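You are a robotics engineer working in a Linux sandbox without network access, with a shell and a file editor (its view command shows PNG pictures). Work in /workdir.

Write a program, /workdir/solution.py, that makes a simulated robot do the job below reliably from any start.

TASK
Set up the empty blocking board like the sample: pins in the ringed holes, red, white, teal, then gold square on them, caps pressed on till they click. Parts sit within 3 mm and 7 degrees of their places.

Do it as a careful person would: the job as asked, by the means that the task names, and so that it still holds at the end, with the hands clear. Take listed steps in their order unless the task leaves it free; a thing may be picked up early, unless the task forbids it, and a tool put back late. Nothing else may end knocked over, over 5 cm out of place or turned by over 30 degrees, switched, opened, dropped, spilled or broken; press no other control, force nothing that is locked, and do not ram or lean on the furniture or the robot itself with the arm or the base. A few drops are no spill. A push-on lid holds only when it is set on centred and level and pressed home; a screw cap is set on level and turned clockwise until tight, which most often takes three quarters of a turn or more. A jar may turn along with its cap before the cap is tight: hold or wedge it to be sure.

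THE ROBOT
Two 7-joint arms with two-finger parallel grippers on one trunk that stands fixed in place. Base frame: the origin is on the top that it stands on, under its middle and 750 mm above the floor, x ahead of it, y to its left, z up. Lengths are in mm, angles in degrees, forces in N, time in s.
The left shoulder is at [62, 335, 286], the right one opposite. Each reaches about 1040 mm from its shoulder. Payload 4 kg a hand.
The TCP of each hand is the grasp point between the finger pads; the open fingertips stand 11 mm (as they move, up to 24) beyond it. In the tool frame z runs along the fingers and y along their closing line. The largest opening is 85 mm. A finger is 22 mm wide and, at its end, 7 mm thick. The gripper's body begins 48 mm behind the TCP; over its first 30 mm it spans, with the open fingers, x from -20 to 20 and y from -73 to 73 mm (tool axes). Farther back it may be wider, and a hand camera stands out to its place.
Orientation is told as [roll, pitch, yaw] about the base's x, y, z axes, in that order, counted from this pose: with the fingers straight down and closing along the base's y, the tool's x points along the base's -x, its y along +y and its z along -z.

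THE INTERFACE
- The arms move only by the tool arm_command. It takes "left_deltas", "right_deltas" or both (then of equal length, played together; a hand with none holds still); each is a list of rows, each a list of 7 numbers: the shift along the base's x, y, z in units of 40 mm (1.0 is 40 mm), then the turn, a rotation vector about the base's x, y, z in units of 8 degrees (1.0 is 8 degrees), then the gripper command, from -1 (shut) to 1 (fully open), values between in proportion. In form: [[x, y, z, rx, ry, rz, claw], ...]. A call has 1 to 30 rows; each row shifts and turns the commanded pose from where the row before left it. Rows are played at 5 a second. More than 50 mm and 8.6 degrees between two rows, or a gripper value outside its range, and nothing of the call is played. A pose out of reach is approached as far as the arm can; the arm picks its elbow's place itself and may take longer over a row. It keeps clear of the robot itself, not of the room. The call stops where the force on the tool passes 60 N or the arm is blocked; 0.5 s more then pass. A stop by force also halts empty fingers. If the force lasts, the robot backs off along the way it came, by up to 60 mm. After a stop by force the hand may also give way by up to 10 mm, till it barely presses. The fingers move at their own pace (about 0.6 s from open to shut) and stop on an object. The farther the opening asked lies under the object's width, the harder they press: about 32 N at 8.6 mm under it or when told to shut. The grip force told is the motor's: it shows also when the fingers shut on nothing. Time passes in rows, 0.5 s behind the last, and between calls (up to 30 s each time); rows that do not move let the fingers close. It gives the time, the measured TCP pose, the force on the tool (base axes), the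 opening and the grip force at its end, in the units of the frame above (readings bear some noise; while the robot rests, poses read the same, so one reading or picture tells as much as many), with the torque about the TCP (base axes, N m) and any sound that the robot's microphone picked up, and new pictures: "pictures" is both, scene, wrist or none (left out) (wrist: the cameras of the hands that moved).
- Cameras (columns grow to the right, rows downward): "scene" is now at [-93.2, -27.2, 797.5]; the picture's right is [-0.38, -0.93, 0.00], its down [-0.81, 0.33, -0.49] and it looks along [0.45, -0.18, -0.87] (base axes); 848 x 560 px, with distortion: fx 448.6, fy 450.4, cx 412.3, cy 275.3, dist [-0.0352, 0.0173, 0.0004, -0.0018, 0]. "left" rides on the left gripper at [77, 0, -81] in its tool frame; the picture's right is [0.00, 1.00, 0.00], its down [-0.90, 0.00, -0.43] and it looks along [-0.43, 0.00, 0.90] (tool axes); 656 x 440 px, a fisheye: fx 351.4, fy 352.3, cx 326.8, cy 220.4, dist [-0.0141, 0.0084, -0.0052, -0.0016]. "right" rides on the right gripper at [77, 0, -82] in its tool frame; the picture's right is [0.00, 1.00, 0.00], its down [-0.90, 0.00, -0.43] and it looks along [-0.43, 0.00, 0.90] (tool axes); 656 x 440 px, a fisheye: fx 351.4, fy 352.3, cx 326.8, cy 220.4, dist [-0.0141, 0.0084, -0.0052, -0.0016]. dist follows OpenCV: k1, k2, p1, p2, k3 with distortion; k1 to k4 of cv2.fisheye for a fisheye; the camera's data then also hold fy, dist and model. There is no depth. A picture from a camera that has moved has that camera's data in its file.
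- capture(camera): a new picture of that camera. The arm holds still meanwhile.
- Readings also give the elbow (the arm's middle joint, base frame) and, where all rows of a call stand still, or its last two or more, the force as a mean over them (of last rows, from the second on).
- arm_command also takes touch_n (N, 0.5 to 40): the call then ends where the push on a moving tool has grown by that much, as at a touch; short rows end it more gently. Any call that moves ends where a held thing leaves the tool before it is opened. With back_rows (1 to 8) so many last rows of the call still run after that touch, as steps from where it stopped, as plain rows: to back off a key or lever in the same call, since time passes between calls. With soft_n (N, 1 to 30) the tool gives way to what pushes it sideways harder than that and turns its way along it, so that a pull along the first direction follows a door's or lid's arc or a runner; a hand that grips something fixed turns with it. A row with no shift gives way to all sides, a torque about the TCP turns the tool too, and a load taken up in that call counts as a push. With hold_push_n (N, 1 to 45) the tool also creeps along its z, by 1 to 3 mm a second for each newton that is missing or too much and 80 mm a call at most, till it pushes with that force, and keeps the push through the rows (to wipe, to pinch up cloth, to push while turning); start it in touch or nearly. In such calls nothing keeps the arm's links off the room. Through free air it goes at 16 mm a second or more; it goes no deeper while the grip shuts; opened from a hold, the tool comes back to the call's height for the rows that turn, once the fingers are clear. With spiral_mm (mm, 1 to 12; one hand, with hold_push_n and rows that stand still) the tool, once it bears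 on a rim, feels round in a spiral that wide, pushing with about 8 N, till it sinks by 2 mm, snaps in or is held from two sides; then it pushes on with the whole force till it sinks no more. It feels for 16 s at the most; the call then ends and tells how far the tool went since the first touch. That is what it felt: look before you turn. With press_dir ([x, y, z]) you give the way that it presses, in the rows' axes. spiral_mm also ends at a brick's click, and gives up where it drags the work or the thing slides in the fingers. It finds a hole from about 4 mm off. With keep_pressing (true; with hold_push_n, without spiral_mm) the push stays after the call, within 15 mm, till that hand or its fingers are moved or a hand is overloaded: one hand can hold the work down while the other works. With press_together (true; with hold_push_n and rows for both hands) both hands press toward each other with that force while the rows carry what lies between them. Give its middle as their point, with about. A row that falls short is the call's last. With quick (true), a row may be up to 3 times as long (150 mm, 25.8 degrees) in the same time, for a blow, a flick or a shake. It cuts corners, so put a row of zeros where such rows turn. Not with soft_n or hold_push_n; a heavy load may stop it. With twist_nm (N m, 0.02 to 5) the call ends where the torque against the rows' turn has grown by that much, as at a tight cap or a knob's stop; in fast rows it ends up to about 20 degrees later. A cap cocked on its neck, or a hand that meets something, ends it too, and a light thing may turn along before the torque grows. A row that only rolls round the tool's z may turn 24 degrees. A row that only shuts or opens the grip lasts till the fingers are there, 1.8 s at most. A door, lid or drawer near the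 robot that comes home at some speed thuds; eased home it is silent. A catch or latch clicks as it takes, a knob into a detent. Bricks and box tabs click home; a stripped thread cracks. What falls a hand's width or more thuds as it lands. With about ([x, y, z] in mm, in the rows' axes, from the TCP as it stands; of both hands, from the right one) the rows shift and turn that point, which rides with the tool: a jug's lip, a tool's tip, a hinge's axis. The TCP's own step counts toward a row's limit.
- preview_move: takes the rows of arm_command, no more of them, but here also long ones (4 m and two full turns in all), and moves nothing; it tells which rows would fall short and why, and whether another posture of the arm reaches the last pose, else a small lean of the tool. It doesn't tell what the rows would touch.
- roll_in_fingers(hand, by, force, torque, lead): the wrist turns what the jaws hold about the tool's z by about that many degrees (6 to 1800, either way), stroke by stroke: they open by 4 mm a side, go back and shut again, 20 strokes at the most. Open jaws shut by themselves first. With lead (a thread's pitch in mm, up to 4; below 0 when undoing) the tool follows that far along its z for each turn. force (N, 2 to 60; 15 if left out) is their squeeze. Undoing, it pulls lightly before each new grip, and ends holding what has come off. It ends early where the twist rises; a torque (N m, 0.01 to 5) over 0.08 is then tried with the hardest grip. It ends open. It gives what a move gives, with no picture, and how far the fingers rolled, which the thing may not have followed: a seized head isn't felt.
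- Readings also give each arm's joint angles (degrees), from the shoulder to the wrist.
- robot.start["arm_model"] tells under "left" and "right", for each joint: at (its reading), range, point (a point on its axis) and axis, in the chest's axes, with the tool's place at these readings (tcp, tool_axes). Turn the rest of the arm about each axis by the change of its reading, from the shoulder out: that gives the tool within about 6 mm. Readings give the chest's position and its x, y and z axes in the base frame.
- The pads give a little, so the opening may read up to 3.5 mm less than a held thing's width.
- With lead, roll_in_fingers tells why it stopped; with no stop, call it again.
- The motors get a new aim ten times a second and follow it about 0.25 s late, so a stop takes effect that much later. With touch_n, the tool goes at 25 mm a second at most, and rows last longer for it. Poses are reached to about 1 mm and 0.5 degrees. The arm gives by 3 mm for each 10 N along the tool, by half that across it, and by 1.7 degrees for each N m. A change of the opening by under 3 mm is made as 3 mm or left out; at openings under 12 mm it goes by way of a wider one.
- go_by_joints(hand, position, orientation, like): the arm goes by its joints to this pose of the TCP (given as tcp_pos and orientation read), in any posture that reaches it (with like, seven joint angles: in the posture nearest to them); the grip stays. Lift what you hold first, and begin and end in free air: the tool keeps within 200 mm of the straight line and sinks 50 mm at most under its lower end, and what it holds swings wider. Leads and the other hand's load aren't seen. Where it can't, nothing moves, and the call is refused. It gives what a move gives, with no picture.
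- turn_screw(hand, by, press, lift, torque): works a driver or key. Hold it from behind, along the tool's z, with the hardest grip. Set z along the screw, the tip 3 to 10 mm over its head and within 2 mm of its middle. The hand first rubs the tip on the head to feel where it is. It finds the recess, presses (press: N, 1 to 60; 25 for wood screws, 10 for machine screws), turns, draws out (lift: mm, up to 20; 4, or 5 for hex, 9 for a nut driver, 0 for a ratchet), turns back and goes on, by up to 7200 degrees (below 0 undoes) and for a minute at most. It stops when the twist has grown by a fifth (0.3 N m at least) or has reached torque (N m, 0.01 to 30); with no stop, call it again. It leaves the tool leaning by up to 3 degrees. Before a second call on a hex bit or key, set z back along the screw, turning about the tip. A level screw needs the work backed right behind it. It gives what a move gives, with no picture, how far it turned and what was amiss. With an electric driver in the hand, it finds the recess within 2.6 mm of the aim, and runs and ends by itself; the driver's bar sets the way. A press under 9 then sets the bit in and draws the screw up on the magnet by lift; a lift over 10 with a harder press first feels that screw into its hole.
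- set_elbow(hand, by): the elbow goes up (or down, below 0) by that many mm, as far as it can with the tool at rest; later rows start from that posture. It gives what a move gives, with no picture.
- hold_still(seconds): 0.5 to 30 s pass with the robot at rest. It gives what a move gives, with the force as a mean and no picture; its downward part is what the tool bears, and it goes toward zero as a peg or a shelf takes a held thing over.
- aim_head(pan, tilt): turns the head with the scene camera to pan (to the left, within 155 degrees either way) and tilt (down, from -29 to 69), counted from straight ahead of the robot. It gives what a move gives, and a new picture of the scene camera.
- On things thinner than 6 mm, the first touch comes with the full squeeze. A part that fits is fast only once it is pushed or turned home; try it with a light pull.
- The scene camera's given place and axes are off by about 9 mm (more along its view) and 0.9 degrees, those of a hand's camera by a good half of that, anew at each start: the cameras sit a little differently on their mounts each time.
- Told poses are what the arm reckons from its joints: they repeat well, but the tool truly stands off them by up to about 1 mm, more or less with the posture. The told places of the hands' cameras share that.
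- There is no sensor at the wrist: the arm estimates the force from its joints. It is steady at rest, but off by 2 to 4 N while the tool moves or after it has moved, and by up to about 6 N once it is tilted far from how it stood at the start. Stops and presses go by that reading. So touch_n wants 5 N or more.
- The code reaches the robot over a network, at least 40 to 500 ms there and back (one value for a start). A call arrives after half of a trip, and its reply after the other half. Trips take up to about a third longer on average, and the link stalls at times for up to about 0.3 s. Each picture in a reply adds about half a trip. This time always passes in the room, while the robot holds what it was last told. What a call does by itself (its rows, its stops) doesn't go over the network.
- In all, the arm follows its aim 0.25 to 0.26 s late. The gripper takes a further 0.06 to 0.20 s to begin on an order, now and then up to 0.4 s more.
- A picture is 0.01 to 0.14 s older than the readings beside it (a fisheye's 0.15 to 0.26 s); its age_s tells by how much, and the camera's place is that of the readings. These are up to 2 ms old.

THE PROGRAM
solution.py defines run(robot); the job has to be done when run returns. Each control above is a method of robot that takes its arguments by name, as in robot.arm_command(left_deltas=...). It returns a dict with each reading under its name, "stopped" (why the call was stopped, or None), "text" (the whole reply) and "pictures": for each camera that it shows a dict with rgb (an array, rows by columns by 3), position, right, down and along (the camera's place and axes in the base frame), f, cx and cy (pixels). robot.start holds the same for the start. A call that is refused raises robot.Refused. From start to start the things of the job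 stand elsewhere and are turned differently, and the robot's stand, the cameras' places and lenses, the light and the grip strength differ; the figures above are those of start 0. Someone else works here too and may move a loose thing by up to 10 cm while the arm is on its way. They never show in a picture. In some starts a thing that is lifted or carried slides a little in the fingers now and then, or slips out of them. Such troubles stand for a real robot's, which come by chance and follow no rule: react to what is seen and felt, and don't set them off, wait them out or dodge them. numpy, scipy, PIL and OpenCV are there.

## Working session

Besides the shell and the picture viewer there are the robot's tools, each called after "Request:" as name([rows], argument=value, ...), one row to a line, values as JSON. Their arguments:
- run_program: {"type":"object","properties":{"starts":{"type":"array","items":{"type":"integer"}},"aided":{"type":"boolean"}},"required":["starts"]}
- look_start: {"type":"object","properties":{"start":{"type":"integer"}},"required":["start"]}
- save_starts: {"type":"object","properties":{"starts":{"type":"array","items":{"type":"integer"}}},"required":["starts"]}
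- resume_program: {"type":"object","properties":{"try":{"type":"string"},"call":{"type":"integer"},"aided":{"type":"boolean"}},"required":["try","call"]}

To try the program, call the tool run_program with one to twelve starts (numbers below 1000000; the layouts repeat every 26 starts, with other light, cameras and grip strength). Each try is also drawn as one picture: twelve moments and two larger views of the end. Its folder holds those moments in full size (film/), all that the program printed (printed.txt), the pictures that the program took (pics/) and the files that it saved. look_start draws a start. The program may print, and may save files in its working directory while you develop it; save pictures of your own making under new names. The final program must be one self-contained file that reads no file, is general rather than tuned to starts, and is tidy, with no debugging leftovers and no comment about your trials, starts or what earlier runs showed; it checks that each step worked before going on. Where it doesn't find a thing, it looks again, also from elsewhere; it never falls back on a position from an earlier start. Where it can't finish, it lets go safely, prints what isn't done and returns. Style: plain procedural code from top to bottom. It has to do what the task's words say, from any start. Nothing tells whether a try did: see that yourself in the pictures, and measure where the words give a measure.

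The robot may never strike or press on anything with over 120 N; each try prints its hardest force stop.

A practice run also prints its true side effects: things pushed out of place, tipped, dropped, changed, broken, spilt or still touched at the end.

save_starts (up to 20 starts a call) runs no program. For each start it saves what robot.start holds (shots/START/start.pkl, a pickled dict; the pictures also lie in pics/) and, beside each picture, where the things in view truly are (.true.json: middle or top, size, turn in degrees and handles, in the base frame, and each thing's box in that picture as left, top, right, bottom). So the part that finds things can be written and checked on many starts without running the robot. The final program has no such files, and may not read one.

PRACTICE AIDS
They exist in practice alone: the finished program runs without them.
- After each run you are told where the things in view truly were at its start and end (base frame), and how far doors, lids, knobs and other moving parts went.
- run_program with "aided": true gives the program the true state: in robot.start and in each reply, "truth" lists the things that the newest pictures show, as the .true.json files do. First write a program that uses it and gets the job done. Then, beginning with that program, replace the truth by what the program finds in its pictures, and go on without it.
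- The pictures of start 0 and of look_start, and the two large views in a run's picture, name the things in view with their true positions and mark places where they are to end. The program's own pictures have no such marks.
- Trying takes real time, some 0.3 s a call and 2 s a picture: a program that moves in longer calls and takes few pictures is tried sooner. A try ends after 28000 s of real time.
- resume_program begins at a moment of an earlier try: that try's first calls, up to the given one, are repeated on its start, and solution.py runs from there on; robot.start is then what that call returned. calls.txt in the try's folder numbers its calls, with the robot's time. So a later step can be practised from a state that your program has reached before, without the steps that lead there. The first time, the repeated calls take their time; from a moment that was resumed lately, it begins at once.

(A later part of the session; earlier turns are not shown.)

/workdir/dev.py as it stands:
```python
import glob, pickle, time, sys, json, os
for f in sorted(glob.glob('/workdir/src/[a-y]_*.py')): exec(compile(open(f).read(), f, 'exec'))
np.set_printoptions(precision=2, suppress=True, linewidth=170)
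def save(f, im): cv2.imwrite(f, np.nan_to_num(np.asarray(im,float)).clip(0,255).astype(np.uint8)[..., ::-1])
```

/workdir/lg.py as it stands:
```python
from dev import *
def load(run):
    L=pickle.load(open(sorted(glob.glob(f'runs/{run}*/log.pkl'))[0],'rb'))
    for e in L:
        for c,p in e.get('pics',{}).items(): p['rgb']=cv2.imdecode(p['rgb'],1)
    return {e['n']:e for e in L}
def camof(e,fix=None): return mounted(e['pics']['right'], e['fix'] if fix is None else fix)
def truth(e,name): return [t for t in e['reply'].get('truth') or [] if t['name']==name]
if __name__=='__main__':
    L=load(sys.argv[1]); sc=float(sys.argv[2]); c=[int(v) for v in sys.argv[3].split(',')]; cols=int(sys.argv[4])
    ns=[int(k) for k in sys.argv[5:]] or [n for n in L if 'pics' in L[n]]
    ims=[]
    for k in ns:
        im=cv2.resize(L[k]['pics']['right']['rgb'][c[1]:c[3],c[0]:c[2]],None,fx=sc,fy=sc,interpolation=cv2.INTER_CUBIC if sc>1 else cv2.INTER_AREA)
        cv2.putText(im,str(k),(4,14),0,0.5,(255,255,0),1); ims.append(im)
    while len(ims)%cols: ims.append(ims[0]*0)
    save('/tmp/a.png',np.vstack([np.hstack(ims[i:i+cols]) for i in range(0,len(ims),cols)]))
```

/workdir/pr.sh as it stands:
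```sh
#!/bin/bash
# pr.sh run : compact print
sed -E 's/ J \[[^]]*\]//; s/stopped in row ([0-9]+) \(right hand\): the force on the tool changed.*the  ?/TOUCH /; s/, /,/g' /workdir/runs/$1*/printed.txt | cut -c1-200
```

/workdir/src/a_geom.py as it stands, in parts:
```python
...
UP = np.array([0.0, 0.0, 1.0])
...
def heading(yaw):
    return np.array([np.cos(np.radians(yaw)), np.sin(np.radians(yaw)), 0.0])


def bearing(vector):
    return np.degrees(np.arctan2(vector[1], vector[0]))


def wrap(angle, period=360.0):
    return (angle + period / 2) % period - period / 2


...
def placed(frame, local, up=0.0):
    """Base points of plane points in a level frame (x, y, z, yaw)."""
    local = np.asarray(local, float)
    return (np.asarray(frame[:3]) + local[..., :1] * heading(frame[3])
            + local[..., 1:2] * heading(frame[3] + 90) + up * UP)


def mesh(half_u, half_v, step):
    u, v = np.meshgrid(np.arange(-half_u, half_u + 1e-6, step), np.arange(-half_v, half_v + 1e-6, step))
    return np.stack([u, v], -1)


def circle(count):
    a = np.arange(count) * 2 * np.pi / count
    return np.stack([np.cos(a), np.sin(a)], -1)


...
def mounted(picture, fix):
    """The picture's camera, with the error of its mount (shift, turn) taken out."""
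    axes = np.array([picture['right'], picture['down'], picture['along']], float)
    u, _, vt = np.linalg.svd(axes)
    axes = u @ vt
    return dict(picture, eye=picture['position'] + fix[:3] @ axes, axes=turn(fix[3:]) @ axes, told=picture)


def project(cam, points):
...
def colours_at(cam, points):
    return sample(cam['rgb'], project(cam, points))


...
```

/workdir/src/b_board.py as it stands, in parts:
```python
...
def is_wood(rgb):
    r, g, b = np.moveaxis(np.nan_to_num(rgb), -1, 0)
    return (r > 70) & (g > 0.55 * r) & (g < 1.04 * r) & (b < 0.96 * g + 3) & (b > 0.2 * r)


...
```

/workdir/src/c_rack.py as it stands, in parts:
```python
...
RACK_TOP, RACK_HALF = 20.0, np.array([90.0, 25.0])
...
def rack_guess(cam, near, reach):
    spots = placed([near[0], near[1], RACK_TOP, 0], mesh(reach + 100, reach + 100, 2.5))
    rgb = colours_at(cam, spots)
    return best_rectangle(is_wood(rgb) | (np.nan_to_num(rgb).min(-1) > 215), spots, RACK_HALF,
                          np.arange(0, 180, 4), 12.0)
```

```bash
cd /workdir && cat > inhand.py <<'E'
from lg import *
names={'pin':'blocking pin','square':'granny square','cap':'pin cap'}
for run in sys.argv[1:]:
    L=pickle.load(open(sorted(glob.glob(f'runs/{run}*/log.pkl'))[0],'rb')); print('==',run)
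    for e in L:
        h=e['state'].get('held')
        if 'pics' in e and h and e['reply'].get('truth'):
            p=e['at']+e['axes']@e['state']['point']
            if h=='pin': p=p+[0,0,32]
            if h=='square': p=p+[0,0,3]
            ts=[t for t in e['reply']['truth'] if t['name']==names[h]]
            if not ts: continue
            t=min(ts,key=lambda t:np.linalg.norm(t['centre']-p))
            d=np.array(t['centre'])-p; yaw=bearing(e['axes'][:,1])-90
            hd=np.array([heading(yaw),heading(yaw+90),UP])
            print(e['n'],h,'off(fwd,side,up)',hd@d,'tilt',t['tilt'],'dyaw %.1f'%wrap(t['yaw']-yaw,90) if h=='square' else '', 'point',e['state']['point'])
E
python3 inhand.py 011_start3 012_start1 012_start3 013_start2 013_start4 013_start6 013_start7 013_start8 | cut -c1-120
```

```text
== 011_start3
32 pin off(fwd,side,up) [-0.89  0.11  0.1 ] tilt 0  point [ 0.18 -0.34 65.9 ]
45 pin off(fwd,side,up) [-2.57 -1.14  0.5 ] tilt 0  point [-0.14 -0.03 65.6 ]
50 pin off(fwd,side,up) [-2.37 -0.55  0.4 ] tilt 0  point [-0.14 -0.03 65.6 ]
55 pin off(fwd,side,up) [-2.62 -1.14  0.3 ] tilt 0  point [-0.14 -0.03 65.6 ]
60 pin off(fwd,side,up) [-2.55 -1.41  0.1 ] tilt 0  point [-0.14 -0.03 65.6 ]
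65 pin off(fwd,side,up) [-2.63 -0.51  0.4 ] tilt 0  point [-0.14 -0.03 65.6 ]
70 pin off(fwd,side,up) [-2.54 -0.69  0.5 ] tilt 0  point [-0.14 -0.03 65.6 ]
== 012_start1
31 pin off(fwd,side,up) [ 0.51 -0.76 -0.7 ] tilt 0  point [ 0.19 -0.44 66.3 ]
44 pin off(fwd,side,up) [ 0.28 -0.68 -0.7 ] tilt 0  point [-0.23 -0.41 66.3 ]
57 pin off(fwd,side,up) [ 0.15 -0.2  -0.1 ] tilt 0  point [-0.1  -0.37 65.8 ]
70 pin off(fwd,side,up) [ 0.3  -1.48 -0.3 ] tilt 0  point [-0.04  0.03 66.  ]
95 square off(fwd,side,up) [-0.9   0.64  1.8 ] tilt 5 dyaw 0.2 point [-7.17 -0.11 21.97]
111 square off(fwd,side,up) [-0.62 -0.3   0.8 ] tilt 4 dyaw 0.1 point [-3.22  0.08 22.38]
127 square off(fwd,side,up) [-0.66 -1.66  0.9 ] tilt 2 dyaw 0.3 point [-2.98  0.37 22.42]
144 square off(fwd,side,up) [ 0.06 -2.24  3.4 ] tilt 8 dyaw 0.4 point [-7.    0.56 22.03]
166 cap off(fwd,side,up) [-0.13  1.08  1.59] tilt 90  point [-0.62 -0.19 20.29]
188 cap off(fwd,side,up) [ 2.02 -0.21  0.7 ] tilt 91  point [ 1.33 -0.04 19.1 ]
== 012_start3
31 pin off(fwd,side,up) [-1.35 -1.49  1.  ] tilt 0  point [-0.33  0.24 66.5 ]
44 pin off(fwd,side,up) [-0.18 -0.46 -0.  ] tilt 0  point [ 0.06 -0.42 65.7 ]
57 pin off(fwd,side,up) [-1.02 -0.93 -0.  ] tilt 0  point [-0.61 -0.27 65.5 ]
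70 pin off(fwd,side,up) [-0.34 -1.22  0.1 ] tilt 0  point [ 0.47  0.59 65.8 ]
89 square off(fwd,side,up) [1.61 0.01 1.59] tilt 5 dyaw -0.5 point [-8.87  0.27 22.34]
114 square off(fwd,side,up) [ 0.98 -1.53  1.6 ] tilt 3 dyaw -0.5 point [-6.94  0.36 23.12]
130 square off(fwd,side,up) [ 0.03 -1.47  0.89] tilt 2 dyaw -0.2 point [-8.76  0.42 22.3 ]
146 square off(fwd,side,up) [ 1.56 -1.25  2.4 ] tilt 5 dyaw 0.8 point [-5.65  0.24 22.42]
168 cap off(fwd,side,up) [ 1.29 -1.44  1.1 ] tilt 91  point [ 0.88  0.25 18.8 ]
190 cap off(fwd,side,up) [0.1  0.68 1.9 ] tilt 93  point [-1.42  0.35 18.9 ]
212 cap off(fwd,side,up) [-1.33 -1.07  1.24] tilt 90  point [ 0.37  0.44 20.44]
226 cap off(fwd,side,up) [-2.8   1.25 -0.62] tilt 91  point [-4.43  0.12 20.62]
239 cap off(fwd,side,up) [-0.62  1.22  0.36] tilt 90  point [-2.1   0.21 25.16]
264 cap off(fwd,side,up) [-1.03 -0.05  0.9 ] tilt 90  point [-0.56 -0.33 19.1 ]
287 cap off(fwd,side,up) [-2.05 -0.16  0.29] tilt 89  point [-1.72 -0.32 20.09]
301 cap off(fwd,side,up) [ 1.27 -0.47 -1.66] tilt 1  point [ 6.31 -0.89 20.27]
319 cap off(fwd,side,up) [-2.04 -0.5   1.  ] tilt 90  point [ 0.62  0.6  20.7 ]
345 cap off(fwd,side,up) [-1.49 -1.38  0.9 ] tilt 90  point [-0.69 -0.   18.7 ]
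374 cap off(fwd,side,up) [-1.41 -1.05  0.7 ] tilt 88  point [-0.23 -0.29 18.1 ]
411 cap off(fwd,side,up) [-1.3  -0.98  0.7 ] tilt 90  point [-1.12  0.11 18.6 ]
== 013_start2
31 pin off(fwd,side,up) [ 0.44 -0.48  0.  ] tilt 0  point [ 0.09 -0.14 66.1 ]
44 pin off(fwd,side,up) [ 0.86 -0.13 -0.  ] tilt 0  point [-0.07  0.46 65.7 ]
58 pin off(fwd,side,up) [ 0.6  -0.41  0.39] tilt 0  point [-0.69  0.45 65.9 ]
61 pin off(fwd,side,up) [11.89 -0.36 -1.98] tilt 20  point [-0.69  0.45 65.9 ]
64 pin off(fwd,side,up) [ 9.05 -0.16 -1.3 ] tilt 15  point [-0.69  0.45 65.9 ]
66 pin off(fwd,side,up) [ 0.62 -0.46 -0.1 ] tilt 0  point [-0.69  0.45 65.9 ]
80 pin off(fwd,side,up) [0.76 0.25 0.2 ] tilt 0  point [ 0.02  0.24 65.6 ]
83 pin off(fwd,side,up) [11.58 -0.28 -2.3 ] tilt 20  point [ 0.02  0.24 65.6 ]
86 pin off(fwd,side,up) [ 8.58 -0.11 -1.54] tilt 15  point [ 0.02  0.24 65.6 ]
88 pin off(fwd,side,up) [ 0.61 -0.29  0.1 ] tilt 0  point [ 0.02  0.24 65.6 ]
107 square off(fwd,side,up) [-0.86 -0.28  1.61] tilt 4 dyaw 0.1 point [-8.22 -0.07 22.37]
123 square off(fwd,side,up) [-0.17  0.18  2.01] tilt 7 dyaw -0.1 point [-6.46 -0.71 22.55]
139 square off(fwd,side,up) [ 1.14 -0.32  0.79] tilt 5 dyaw 0.2 point [-6.14  0.55 22.77]
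== 013_start4
31 pin off(fwd,side,up) [ 0.35 -0.54  0.3 ] tilt 0  point [-0.47 -0.15 66.2 ]
44 pin off(fwd,side,up) [ 0.5  -1.85 -0.6 ] tilt 0  point [-0.06  1.02 66.3 ]
59 pin off(fwd,side,up) [ 0.53 -0.46  0.5 ] tilt 0  point [ 0.22 -0.11 66.4 ]
62 pin off(fwd,side,up) [11.61  0.9  -1.86] tilt 20  point [ 0.22 -0.11 66.4 ]
65 pin off(fwd,side,up) [ 8.93 -0.05 -1.52] tilt 15  point [ 0.22 -0.11 66.4 ]
67 pin off(fwd,side,up) [ 1.03 -0.21 -0.3 ] tilt 0  point [ 0.22 -0.11 66.4 ]
80 pin off(fwd,side,up) [ 1.42 -0.41  0.1 ] tilt 0  point [ 0.05 -0.04 65.9 ]
113 square off(fwd,side,up) [ 1.37 -0.76  1.2 ] tilt 4 dyaw -3.8 point [-6.31  0.81 23.35]
116 square off(fwd,side,up) [ 1.74 -0.79  1.8 ] tilt 4 dyaw -4.0 point [-6.31  0.81 23.35]
119 square off(fwd,side,up) [ 1.36 -1.36  1.49] tilt 8 dyaw -3.4 point [-6.31  0.81 23.35]
122 square off(fwd,side,up) [ 1.23 -1.41  1.99] tilt 8 dyaw -3.4 point [-6.31  0.81 23.35]
124 square off(fwd,side,up) [ 1.96 -0.27  2.  ] tilt 4 dyaw -3.3 point [-6.31  0.81 23.35]
129 square off(fwd,side,up) [ 0.92 -0.51  0.61] tilt 4 dyaw -3.3 point [-6.31  0.81 23.35]
134 square off(fwd,side,up) [ 2.22 -0.52  1.91] tilt 5 dyaw -3.3 point [-6.31  0.81 23.35]
139 square off(fwd,side,up) [ 0.95 -0.53  0.79] tilt 4 dyaw -1.3 point [-6.31  0.81 23.35]
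144 square off(fwd,side,up) [ 1.5  -0.85  0.8 ] tilt 4 dyaw -1.4 point [-6.31  0.81 23.35]
== 013_start6
40 pin off(fwd,side,up) [-0.73 -0.09 -0.  ] tilt 0  point [-0.18 -0.39 65.5 ]
53 pin off(fwd,side,up) [-1.25  0.12 -0.21] tilt 0  point [-1.07  0.18 65.7 ]
66 pin off(fwd,side,up) [-0.71 -0.97  0.2 ] tilt 0  point [-1.16  0.75 65.7 ]
79 pin off(fwd,side,up) [-0.53 -0.14 -0.3 ] tilt 0  point [-0.87  0.24 66.5 ]
82 pin off(fwd,side,up) [-0.15 -0.03 -0.3 ] tilt 0  point [-0.87  0.24 66.5 ]
85 pin off(fwd,side,up) [-0.25 -0.56  0.2 ] tilt 0  point [-0.87  0.24 66.5 ]
88 pin off(fwd,side,up) [-0.64 -0.49 -0.41] tilt 0  point [-0.87  0.24 66.5 ]
91 pin off(fwd,side,up) [-0.24 -0.   -0.2 ] tilt 0  point [-0.87  0.24 66.5 ]
94 pin off(fwd,side,up) [-0.32  0.05 -0.1 ] tilt 0  point [-0.87  0.24 66.5 ]
== 013_start7
34 pin off(fwd,side,up) [ 1.22 -0.64  0.1 ] tilt 0  point [-0.32  0.39 65.9 ]
47 pin off(fwd,side,up) [ 0.41 -1.26  0.3 ] tilt 0  point [-0.74  0.59 66.1 ]
60 pin off(fwd,side,up) [0.32 0.28 0.5 ] tilt 0  point [-0.3  -0.08 65.5 ]
73 pin off(fwd,side,up) [ 0.41 -0.26 -0.3 ] tilt 0  point [-0.34 -0.03 65.9 ]
92 square off(fwd,side,up) [ 0.36 -0.7  -3.38] tilt 0 dyaw 0.2 point [-12.19   0.11  20.78]
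108 square off(fwd,side,up) [0.92 0.79 1.2 ] tilt 3 dyaw 0.1 point [ 0.17 -0.36 21.4 ]
124 square off(fwd,side,up) [0.57 0.32 0.99] tilt 3 dyaw 0.1 point [-6.26 -0.13 21.98]
140 square off(fwd,side,up) [ 0.25 -0.13  0.6 ] tilt 1 dyaw 0.0 point [-6.39  0.13 22.9 ]
162 cap off(fwd,side,up) [-0.31  0.87  0.7 ] tilt 92  point [-1.25 -0.49 18.5 ]
185 cap off(fwd,side,up) [-0.47  0.91  0.31] tilt 90  point [-1.28 -0.28 18.2 ]
== 013_start8
37 pin off(fwd,side,up) [-0.51  1.09  0.2 ] tilt 0  point [-0.22 -0.34 65.9 ]
50 pin off(fwd,side,up) [-1.27  0.68 -0.1 ] tilt 0  point [-0.32 -0.13 66.3 ]
63 pin off(fwd,side,up) [-0.87  0.78  0.1 ] tilt 0  point [ 0.3  -0.48 65.5 ]
76 pin off(fwd,side,up) [-1.11  0.49 -0.1 ] tilt 0  point [-0.73  0.47 66.  ]
92 square off(fwd,side,up) [-1.09  0.96  1.  ] tilt 4 dyaw -0.3 point [-6.78 -0.65 22.1 ]
95 square off(fwd,side,up) [-0.38  1.35  1.09] tilt 9 dyaw 0.0 point [-6.78 -0.65 22.1 ]
98 square off(fwd,side,up) [-0.65  0.82  0.  ] tilt 14 dyaw -0.1 point [-6.78 -0.65 22.1 ]
101 square off(fwd,side,up) [-1.27  0.78  1.  ] tilt 14 dyaw 0.1 point [-6.78 -0.65 22.1 ]
103 square off(fwd,side,up) [-0.77  0.82  1.  ] tilt 4 dyaw -0.2 point [-6.78 -0.65 22.1 ]
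```

```bash
cd /workdir && for s in 2 8; do echo == $s; ./pr.sh 013_start$s | grep -E "set_pin/feel|set_pin t|take_pin/grip|went since|lay_square/feel|lay_square t|in hand|close_in" | head -34 | cut -c1-150; done; python3 - <<'E'
from lg import *
for r in ('013_start2','013_start8'):
    L=load(r); last=None
    for n,e in L.items():
        t=truth(e,'blocking board')
        if 'pics' in e and t and (t[0]['centre'],t[0]['yaw'])!=last:
            last=(t[0]['centre'],t[0]['yaw']); print(r,n,last,e['state']['board'])
E
```

```text
== 2
  #27 take_pin/close_in/feel t 57.8 [474.4,-59.6,69.6] [0.2,-0.1,119.7] F [0.4,-0.2,0.4] w 30.4 0.0   
  #28 set_pin/take_pin/grip t 59.3 [474.6,-59.4,70.1] [0.2,-0.1,119.7] F [0.4,-0.3,0.7] w 6.0 35.3   
  #32 set_pin t 66.5 [441.2,-242.3,93.9] [0.2,-0.1,120.2] F [-1.1,0.1,-0.4] w 6.0 35.6   
  #33 set_pin/feel t 69.7 [441.2,-242.9,72.2] [-0.1,0.2,120.1] F [0.3,-0.3,2.8] w 6.0 35.3 TOUCH 
  #40 take_pin/close_in/feel t 81.5 [514.2,-36.9,70.1] [-0.5,0.2,120.0] F [-0.8,0.5,0.5] w 30.0 0.1   
  #41 set_pin/take_pin/grip t 82.9 [513.8,-36.9,69.7] [-0.3,0.2,120.0] F [-1.5,-0.3,0.0] w 6.0 35.3   
  #45 set_pin t 90.4 [477.3,-226.6,93.7] [-0.1,0.1,119.9] F [-1.1,-0.3,0.1] w 6.0 35.1   
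  #46 set_pin/feel t 92.3 [477.5,-226.6,87.7] [-0.1,0.1,119.9] F [-0.4,-0.7,1.4] w 6.0 35.1 TOUCH  
  #47 set_pin/feel_round t 100.2 [471.9,-228.5,71.3] [0.2,-0.5,119.8] F [-0.7,-1.1,1.4] w 6.0 34.6 stopped in row 3 (right hand): it sank and bears ag
  #54 take_pin/close_in/feel t 111.8 [554.4,-14.3,70.1] [-0.2,0.3,120.1] F [-0.2,0.0,0.5] w 30.0 0.2   
  #55 set_pin/take_pin/grip t 113.2 [554.0,-14.4,69.9] [-0.1,0.3,120.0] F [-1.4,-0.5,0.3] w 6.0 35.4   
  #67 set_pin t 133.4 [454.9,-278.9,93.6] [-0.1,-0.1,119.9] F [-0.6,-0.5,-0.1] w 6.0 34.3   
  #68 set_pin/feel t 135.2 [455.0,-278.4,87.5] [0.0,-0.1,119.9] F [-1.3,-0.8,1.0] w 6.0 35.0 TOUCH  
  #69 set_pin/feel_round t 142.2 [449.8,-279.8,71.2] [-0.5,-0.1,120.0] F [-0.6,0.1,2.0] w 6.0 35.6 stopped in row 3 (right hand): it sank and bears ag
  #76 take_pin/close_in/feel t 154.0 [593.0,8.5,69.1] [0.2,-0.1,120.0] F [-1.0,0.5,1.4] w 30.0 0.0   
  #77 set_pin/take_pin/grip t 155.2 [593.1,8.6,69.6] [0.2,-0.1,120.0] F [-1.0,0.5,1.2] w 6.0 35.2   
  #89 set_pin t 175.5 [485.6,-262.8,93.6] [-0.1,0.1,120.2] F [-0.5,-1.1,1.1] w 6.0 34.9   
  #90 set_pin/feel t 177.4 [486.2,-262.9,87.7] [-0.1,0.1,120.2] F [-0.8,-1.2,-0.1] w 6.0 34.8 TOUCH  
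  #91 set_pin/feel_round t 182.1 [484.5,-264.0,71.6] [0.0,-0.6,120.1] F [-0.6,0.1,1.6] w 6.0 34.8 stopped in row 3 (right hand): it sank and bears aga
  #103 take_square/close_in/feel t 209.1 [238.7,-359.8,39.6] [-0.2,28.1,63.4] F [-1.3,-0.4,0.8] w 68.4 0.0   
in hand [ 1.01 -0.23  0.33  0.23] 0.6424047177333301
  #108 lay_square t 218.6 [458.3,-249.8,99.0] [0.2,27.9,114.0] F [-0.5,0.1,0.5] w 56.4 36.0   
  #109 lay_square/feel t 220.6 [458.6,-249.6,85.6] [0.2,27.9,114.0] F [-1.5,1.1,0.5] w 56.4 37.2   
  #110 lay_square/feel t 223.5 [457.9,-250.7,45.9] [0.3,27.9,114.0] F [-2.6,0.0,1.5] w 56.4 36.9 TOUCH 
  #119 take_square/close_in/feel t 238.2 [357.8,-323.8,39.2] [-0.1,20.2,-116.5] F [-0.2,-0.4,1.8] w 68.8 0.0   
in hand [ 1.92 -0.33  3.09 -2.39] 0.2966160344104679
  #124 lay_square t 247.2 [458.8,-254.6,98.3] [0.0,20.0,-155.9] F [-1.0,-1.2,-1.1] w 56.4 36.7   
  #125 lay_square/feel t 249.2 [459.2,-254.6,85.5] [0.0,19.9,-155.8] F [-0.5,-1.2,-0.2] w 56.4 37.0   
  #126 lay_square/feel t 251.8 [458.0,-254.4,52.4] [0.0,20.0,-155.9] F [-0.6,0.2,0.9] w 56.4 36.5 TOUCH  
  #135 take_square/close_in/feel t 263.3 [316.7,-403.6,39.3] [-0.2,20.0,-117.1] F [0.9,-0.4,0.1] w 68.8 0.1   
in hand [-0.42  0.03 -2.11 -0.57] 0.2777857217160402
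  #140 lay_square t 273.2 [457.3,-254.1,98.0] [0.2,20.1,-156.1] F [-0.3,0.5,0.9] w 56.4 36.3   
  #141 lay_square/feel t 275.3 [457.1,-253.5,85.5] [0.2,20.1,-156.1] F [-0.5,-1.7,0.3] w 56.4 36.7   
  #142 lay_square/feel t 277.7 [456.6,-253.4,58.3] [0.1,20.0,-156.1] F [0.5,-1.8,2.6] w 56.4 36.3 TOUCH  
== 8
  #33 take_pin/close_in/feel t 57.0 [452.5,-91.0,69.8] [0.2,-0.2,128.9] F [0.2,1.1,0.0] w 30.4 0.1   
  #34 set_pin/take_pin/grip t 58.2 [452.4,-91.1,69.9] [0.2,-0.2,128.9] F [0.1,1.0,0.2] w 6.1 19.9   
  #38 set_pin t 64.5 [354.7,-136.2,93.1] [0.0,0.0,128.9] F [-0.2,1.9,0.4] w 6.1 19.6   
  #39 set_pin/feel t 67.5 [354.3,-136.0,71.7] [0.1,-0.1,129.0] F [-1.3,0.7,0.3] w 6.1 19.5 TOUCH 
  #46 take_pin/close_in/feel t 77.6 [487.5,-62.8,69.4] [0.2,0.2,128.9] F [0.2,0.9,0.7] w 30.0 0.0   
  #47 set_pin/take_pin/grip t 78.8 [487.4,-62.6,70.3] [0.2,0.2,128.9] F [0.5,0.9,0.5] w 6.1 18.9   
  #51 set_pin t 85.5 [330.0,-164.2,93.7] [0.0,-0.1,128.9] F [-0.3,-0.7,-0.1] w 6.1 19.3   
  #52 set_pin/feel t 88.6 [329.9,-164.6,72.3] [0.0,-0.2,128.9] F [0.6,0.5,1.4] w 6.1 19.1 TOUCH 
  #59 take_pin/close_in/feel t 98.8 [521.6,-34.5,69.6] [0.0,0.0,129.1] F [-0.2,0.1,0.6] w 30.0 0.0   
  #60 set_pin/take_pin/grip t 99.9 [521.7,-34.6,69.5] [0.0,0.0,129.1] F [-0.1,0.0,0.6] w 6.1 19.1   
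  #64 set_pin t 107.0 [382.9,-160.7,92.6] [0.0,0.0,129.1] F [-0.8,0.1,-0.3] w 6.1 19.7   
  #65 set_pin/feel t 110.0 [382.9,-160.9,71.3] [0.0,0.0,129.1] F [-0.4,1.1,0.9] w 6.1 19.5 TOUCH 
  #72 take_pin/close_in/feel t 119.7 [557.9,-6.2,70.2] [0.0,0.3,128.6] F [-0.6,0.7,0.5] w 30.0 0.1   
  #73 set_pin/take_pin/grip t 121.0 [558.0,-6.3,70.0] [0.0,0.3,128.6] F [-0.7,0.5,0.5] w 6.1 19.1   
  #77 set_pin t 128.2 [359.4,-190.0,94.1] [0.0,0.0,129.1] F [0.9,0.7,-0.3] w 6.1 19.7   
  #78 set_pin/feel t 130.0 [358.6,-189.7,86.2] [0.0,0.0,129.1] F [-0.9,2.1,-0.3] w 6.1 19.7 TOUCH  
  #79 set_pin/feel_round t 148.3 [356.0,-184.0,67.4] [0.7,0.2,129.0] F [-3.8,-5.0,10.6] w 6.1 19.7   t_elbow: [276.9,-320.8,647.2]
the right tool went since the first touch: [-3.0,6.0,-4.1]
  #88 take_square/close_in/feel t 164.2 [196.5,-320.3,38.7] [-0.3,27.9,23.1] F [0.1,-0.8,-0.9] w 68.4 0.1   
in hand [ 1.03 -0.65 -0.84  0.31] 0.28529712033492716
  #104 lay_square t 192.3 [350.0,-157.2,97.3] [0.1,28.1,142.7] F [-0.4,2.3,0.5] w 56.2 20.9   
  #105 lay_square/feel t 194.2 [349.9,-157.3,85.3] [0.1,28.1,142.7] F [-0.7,2.1,0.7] w 56.2 20.6   
  #106 lay_square/feel t 196.9 [349.5,-158.0,45.0] [0.1,28.0,142.7] F [-0.4,1.9,2.4] w 56.2 20.5 TOUCH 
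013_start2 5 ([466.0, -252.0, 11.0], 24.0) None
013_start2 52 ([462.0, -253.0, 11.0], 25.0) [ 466.99 -252.16   21.98  -66.04]
013_start2 74 ([459.0, -253.0, 11.0], 24.0) [ 463.3  -252.89   21.9   -64.86]
013_start8 5 ([356.0, -164.0, 11.0], 48.0) None
013_start8 84 ([352.0, -161.0, 11.0], 53.0) [ 356.76 -162.83   21.73  -41.78]
```

```bash
cd /workdir && python3 - <<'E'
from lg import *
L=load('013_start5')
fix=L[25]['fix']
ims=[]
for n,spot in ((5,(440,-190)),(31,(510,0))):
    cam=camof(L[n],fix)
    spots = placed([spot[0], spot[1], RACK_TOP, 0], mesh(330, 330, 1.5))
    rgb=colours_at(cam,spots)
    m=is_wood(rgb) | (np.nan_to_num(rgb).min(-1) > 215)
    print(rack_guess(cam,spot,230), truth(L[n],'pin rack'))
    t=truth(L[n],'pin rack')[0]
    print(colours_at(cam,placed([*t['centre'][:2],20,t['yaw']],[(0,0),(45,10),(-45,-10),(0,15)])))
    ims.append(np.hstack([np.nan_to_num(rgb),m[...,None]*np.ones(3)*255]))
save('/tmp/a.png',np.vstack(ims))
E
```

```text
(0.5607304573059082, array([ 352.5, -495. ,   20. ,    0. ])) [{'name': 'pin rack', 'centre': [556.0, -77.0, 10.0], 'size': [180.0, 50.0, 20.0], 'yaw': 22.0, 'tilt': 0, 'foot_top_z': [0.0, 20.0]}]
[[254.77 255.   227.36]
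 [194.59 156.19 103.75]
 [255.   254.94 248.3 ]
 [244.69 228.19 176.12]]
(0.5484263300895691, array([205.,  35.,  20.,  92.])) [{'name': 'pin rack', 'centre': [556.0, -77.0, 10.0], 'size': [180.0, 50.0, 20.0], 'yaw': 22.0, 'tilt': 0, 'foot_top_z': [0.0, 20.0]}]
[[255.   254.36 200.  ]
 [255.   252.79 178.75]
 [203.07 179.37 158.03]
 [254.59 254.09 182.97]]
```

View /tmp/a.png

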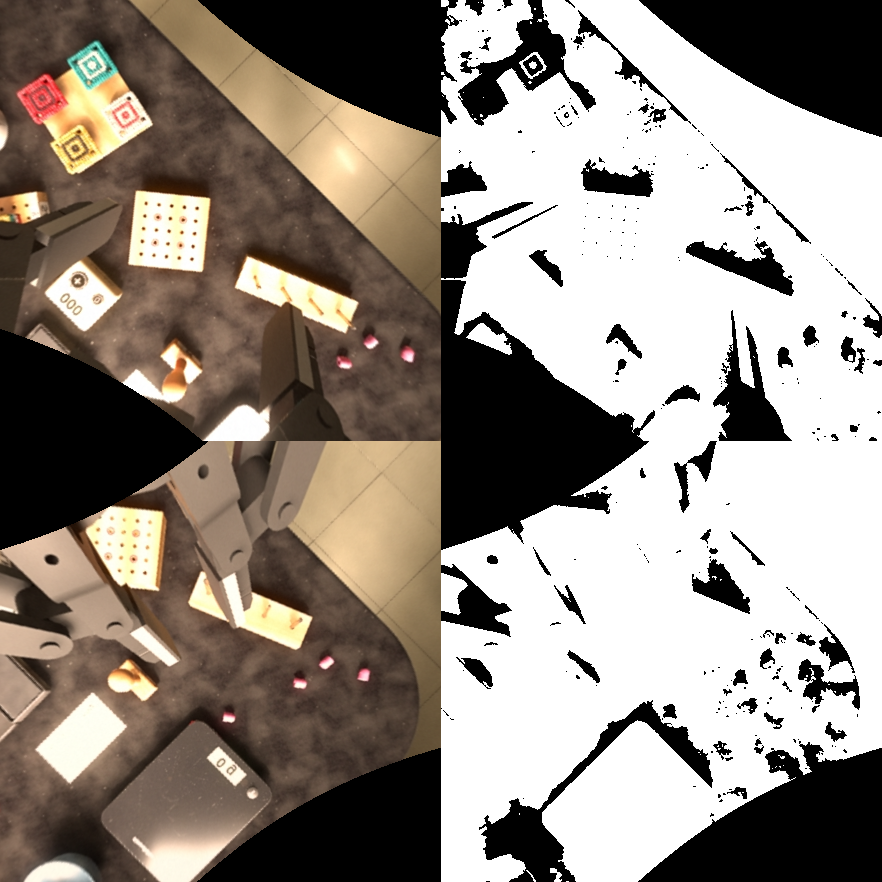

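```bash
cd /workdir && python3 - <<'E'
from lg import *
def tab(cam):
    spots=placed([430,-150,0,0],mesh(180,250,6))
    rgb=colours_at(cam,spots).reshape(-1,3); px=project(cam,spots).reshape(-1,2)
    ok=np.isfinite(rgb[:,0])&((px[:,1]<250)|(cam['model']!='fisheye'))
    rgb=rgb[ok]
    if len(rgb)<50: return None
    l=rgb.sum(1); d=rgb[(l>np.percentile(l,10))&(l<np.percentile(l,40))]
    return d.mean(0).round(), np.percentile(rgb,95,axis=0).round()
for s in range(26):
    st=pickle.load(open(f'shots/{s}/start.pkl','rb'))
    print(s,*[tab(mounted(st['pictures'][c],np.zeros(6))) for c in ('right','left')])
for r in ('013_start5','013_start2'):
    L=load(r)
    print([tab(camof(e))[0].astype(int).tolist() for n,e in L.items() if 'pics' in e][:24])
E
```

```text
0 (array([48., 43., 41.], dtype=float32), array([234., 229., 201.], dtype=float32)) (array([53., 49., 47.], dtype=float32), array([254., 240., 190.], dtype=float32))
1 (array([36., 31., 28.], dtype=float32), array([227., 194., 153.], dtype=float32)) (array([33., 29., 26.], dtype=float32), array([212., 173., 126.], dtype=float32))
2 (array([62., 55., 50.], dtype=float32), array([255., 254., 205.], dtype=float32)) (array([57., 48., 43.], dtype=float32), array([255., 240., 180.], dtype=float32))
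3 (array([53., 53., 54.], dtype=float32), array([251., 255., 241.], dtype=float32)) (array([57., 52., 49.], dtype=float32), array([255., 240., 187.], dtype=float32))
4 (array([59., 51., 46.], dtype=float32), array([255., 255., 249.], dtype=float32)) (array([49., 47., 46.], dtype=float32), array([235., 243., 198.], dtype=float32))
5 (array([84., 65., 52.], dtype=float32), array([255., 254., 233.], dtype=float32)) (array([65., 59., 55.], dtype=float32), array([228., 233., 222.], dtype=float32))
6 (array([66., 63., 62.], dtype=float32), array([255., 255., 254.], dtype=float32)) (array([66., 62., 62.], dtype=float32), array([255., 255., 246.], dtype=float32))
7 (array([47., 44., 42.], dtype=float32), array([240., 237., 216.], dtype=float32)) (array([41., 37., 36.], dtype=float32), array([242., 221., 171.], dtype=float32))
8 (array([52., 48., 44.], dtype=float32), array([208., 193., 180.], dtype=float32)) (array([43., 38., 35.], dtype=float32), array([204., 193., 145.], dtype=float32))
9 (array([44., 42., 43.], dtype=float32), array([214., 219., 212.], dtype=float32)) (array([50., 47., 47.], dtype=float32), array([244., 230., 180.], dtype=float32))
10 (array([61., 56., 57.], dtype=float32), array([255., 255., 252.], dtype=float32)) (array([55., 50., 48.], dtype=float32), array([250., 236., 206.], dtype=float32))
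11 (array([41., 37., 35.], dtype=float32), array([244., 215., 178.], dtype=float32)) (array([36., 33., 33.], dtype=float32), array([234., 197., 148.], dtype=float32))
12 (array([52., 49., 48.], dtype=float32), array([248., 246., 215.], dtype=float32)) (array([47., 43., 43.], dtype=float32), array([230., 210., 166.], dtype=float32))
13 (array([65., 61., 58.], dtype=float32), array([239., 248., 254.], dtype=float32)) (array([74., 63., 56.], dtype=float32), array([255., 255., 232.], dtype=float32))
14 (array([61., 54., 51.], dtype=float32), array([255., 255., 255.], dtype=float32)) (array([51., 46., 46.], dtype=float32), array([255., 239., 181.], dtype=float32))
15 (array([67., 60., 57.], dtype=float32), array([255., 255., 253.], dtype=float32)) (array([46., 43., 43.], dtype=float32), array([248., 223., 174.], dtype=float32))
16 (array([60., 52., 49.], dtype=float32), array([237., 235., 216.], dtype=float32)) (array([58., 48., 42.], dtype=float32), array([255., 234., 176.], dtype=float32))
17 (array([71., 63., 58.], dtype=float32), array([255., 255., 254.], dtype=float32)) (array([52., 46., 44.], dtype=float32), array([249., 226., 170.], dtype=float32))
18 (array([63., 57., 52.], dtype=float32), array([239., 240., 224.], dtype=float32)) (array([70., 65., 61.], dtype=float32), array([255., 255., 237.], dtype=float32))
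19 (array([71., 65., 62.], dtype=float32), array([255., 255., 252.], dtype=float32)) (array([58., 51., 49.], dtype=float32), array([255., 244., 187.], dtype=float32))
20 (array([40., 39., 39.], dtype=float32), array([234., 237., 218.], dtype=float32)) (array([41., 40., 41.], dtype=float32), array([233., 205., 159.], dtype=float32))
21 (array([52., 46., 44.], dtype=float32), array([255., 249., 211.], dtype=float32)) (array([53., 40., 35.], dtype=float32), array([255., 204., 137.], dtype=float32))
22 (array([67., 63., 62.], dtype=float32), array([245., 250., 249.], dtype=float32)) (array([79., 71., 68.], dtype=float32), array([255., 255., 243.], dtype=float32))
23 (array([68., 62., 57.], dtype=float32), array([255., 255., 253.], dtype=float32)) (array([54., 48., 43.], dtype=float32), array([250., 241., 198.], dtype=float32))
24 (array([54., 49., 47.], dtype=float32), array([254., 250., 231.], dtype=float32)) (array([55., 49., 47.], dtype=float32), array([255., 244., 188.], dtype=float32))
25 (array([48., 44., 41.], dtype=float32), array([232., 229., 211.], dtype=float32)) (array([55., 50., 48.], dtype=float32), array([255., 239., 185.], dtype=float32))
[[81, 62, 52], [72, 55, 44], [69, 54, 44], [65, 48, 39], [63, 47, 38], [82, 63, 51], [81, 63, 51], [74, 57, 46], [72, 54, 43], [77, 59, 49], [79, 60, 50], [89, 69, 57], [67, 51, 41], [147, 122, 93], [73, 56, 46], [81, 61, 51], [73, 55, 46], [73, 56, 46], [76, 58, 47], [89, 69, 57], [73, 56, 46]]Traceback (most recent call last):
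  File "<stdin>", line 15, in <module>
TypeError: 'NoneType' object is not subscriptable
```

```bash
cd /workdir && python3 - <<'E'
from lg import *
ims=[]
for r,ns in (('013_start4',(31,44,62)),('013_start2',(44,66,83)),('013_start6',(40,79,82)),('013_start8',(37,50,76))):
    L=load(r)
    for n in ns:
        e=L[n]; im=e['pics']['right']['rgb'][180:350,275:380]
        im=cv2.resize(im,None,fx=2.4,fy=2.4,interpolation=cv2.INTER_CUBIC); cv2.putText(im,r[-1]+':'+str(n),(4,14),0,0.5,(0,0,255),1); ims.append(im)
save('/tmp/a.png',np.vstack([np.hstack(ims[:6]),np.hstack(ims[6:])]))
E
```

```text
(no output)
```

View /tmp/a.png

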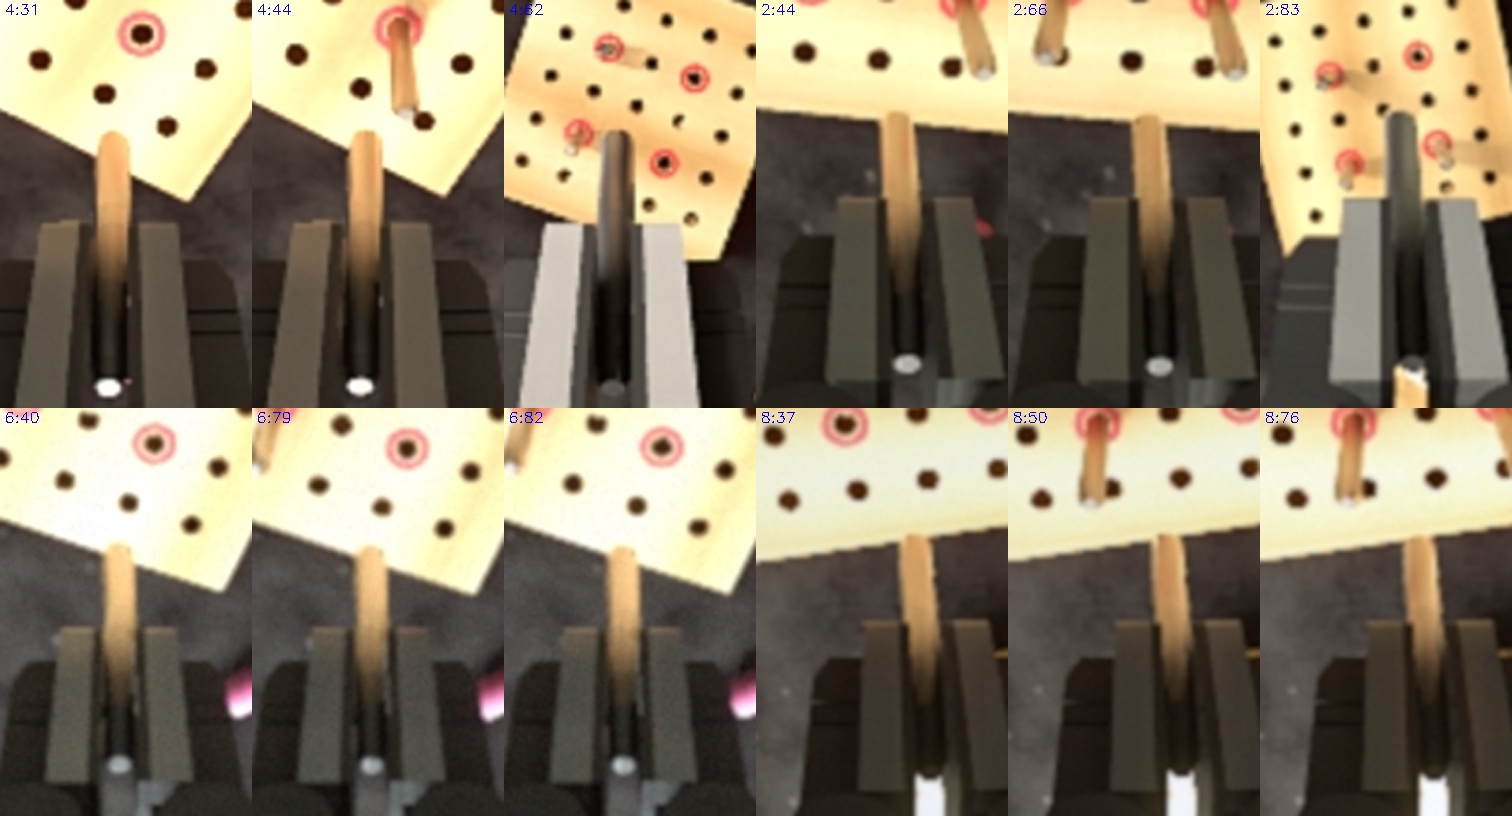

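```bash
cd /workdir && python3 lg.py 013_start4 0.75 0,0,656,440 3 92 102 105 108 113 124; python3 - <<'E'
from lg import *
L=load('013_start4')
for n in (92,102,105,108):
    print(n,[(t['centre'],t['yaw'],t['tilt']) for t in truth(L[n],'granny square')], L[n]['state']['board'])
print(L[96]['reply']['text'][:600])
E
```

```text
92 [([193.0, -358.0, 19.0], 61.0, 0), ([315.0, -322.0, 19.0], 61.0, 0), ([271.0, -401.0, 19.0], 61.0, 0), ([236.0, -279.0, 19.0], 61.0, 0)] [ 427.54 -189.27   21.81    2.93]
102 [([390.0, -139.0, 25.0], 54.0, 0), ([315.0, -322.0, 19.0], 61.0, 0), ([271.0, -401.0, 19.0], 61.0, 0), ([236.0, -279.0, 19.0], 61.0, 0)] [ 427.54 -189.27   21.81    2.93]
105 [([390.0, -139.0, 25.0], 54.0, 0), ([315.0, -322.0, 19.0], 61.0, 0), ([271.0, -401.0, 19.0], 61.0, 0), ([236.0, -279.0, 19.0], 61.0, 0)] [ 427.54 -189.27   21.81    2.93]
108 [([390.0, -139.0, 25.0], 54.0, 0), ([315.0, -322.0, 19.0], 61.0, 0), ([271.0, -401.0, 19.0], 61.0, 0), ([236.0, -279.0, 19.0], 61.0, 0)] [ 427.54 -189.27   21.81    2.93]
time_s: 181.0
left_tcp_pos: [420.8, 334.4, 340.3]
left_orientation: [-0.2, 0.1, 32.0]
left_force: [0.8, 0.4, 1.2]
left_wrist_torque: [-0.09, 0.13, -0.13]
left_gripper_width: 85.3
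left_grasp_force: 0.2
left_joint angles: [-8.0, 7.2, -7.9, 92.7, 0.7, 80.1, 148.0]
left_elbow: [111.1, 343.0, 703.3]
right_tcp_pos: [411.8, -106.9, 122.0]
right_orientation: [0.3, 44.1, 91.6]
right_force: [0.0, 1.3, 1.2]
right_wrist_torque: [0.26, -0.16, 0.04]
right_gripper_width: 0.0
right_grasp_force: 18.7
right_joint angles: [76.0, 57.8, 47.1, 82.4, -3.5, 79.9, -122.8]
right_elbow: [153.9, 15.9, 506.0]
right joints
```

View /tmp/a.png

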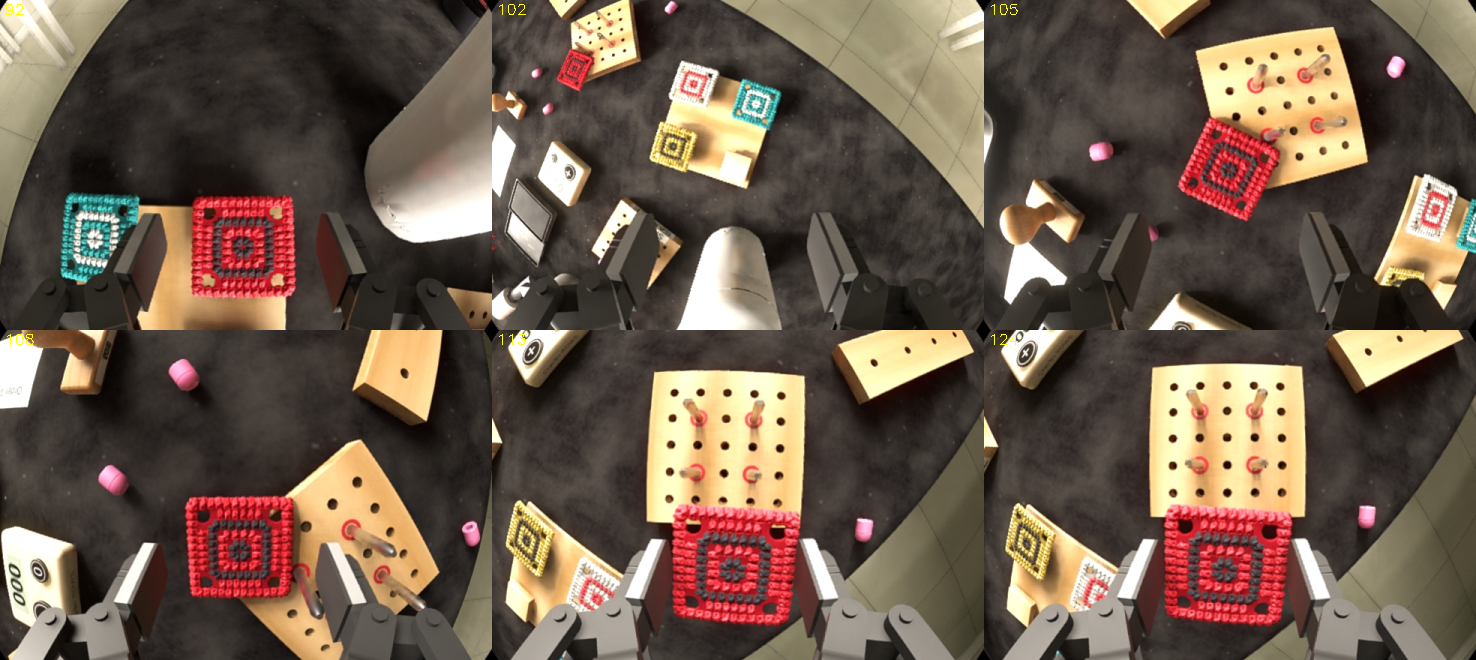

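```bash
cd /workdir && python3 - <<'E'
from lg import *
L=load('013_start7')
ims=[]
ns=[n for n,e in L.items() if 'pics' in e and 'find_square' in e['who'] or 'pics' in e and 'take_square' in e['who']]
print(ns)
for n in ns[-4:]:
    e=L[n]; cam=camof(e); t=truth(e,'drying stand')[0]
    im=cv2.resize(cam['rgb'],None,fx=1.25,fy=1.25)
    for z,col in ((6,(0,0,255)),(10,(255,0,255))):
        p=project(cam,placed([*t['centre'][:2],z,t['yaw']],np.array([(70,70),(-70,70),(-70,-70),(70,-70)])))
        for q in p: cv2.circle(im,(int(q[0]*1.25),int(q[1]*1.25)),2,col,-1)
    ims.append(im)
save('/tmp/a.png',np.vstack([np.hstack(ims[:2]),np.hstack(ims[2:])]))
E
```

```text
[80, 87, 100, 103, 116, 119, 132, 135]
```

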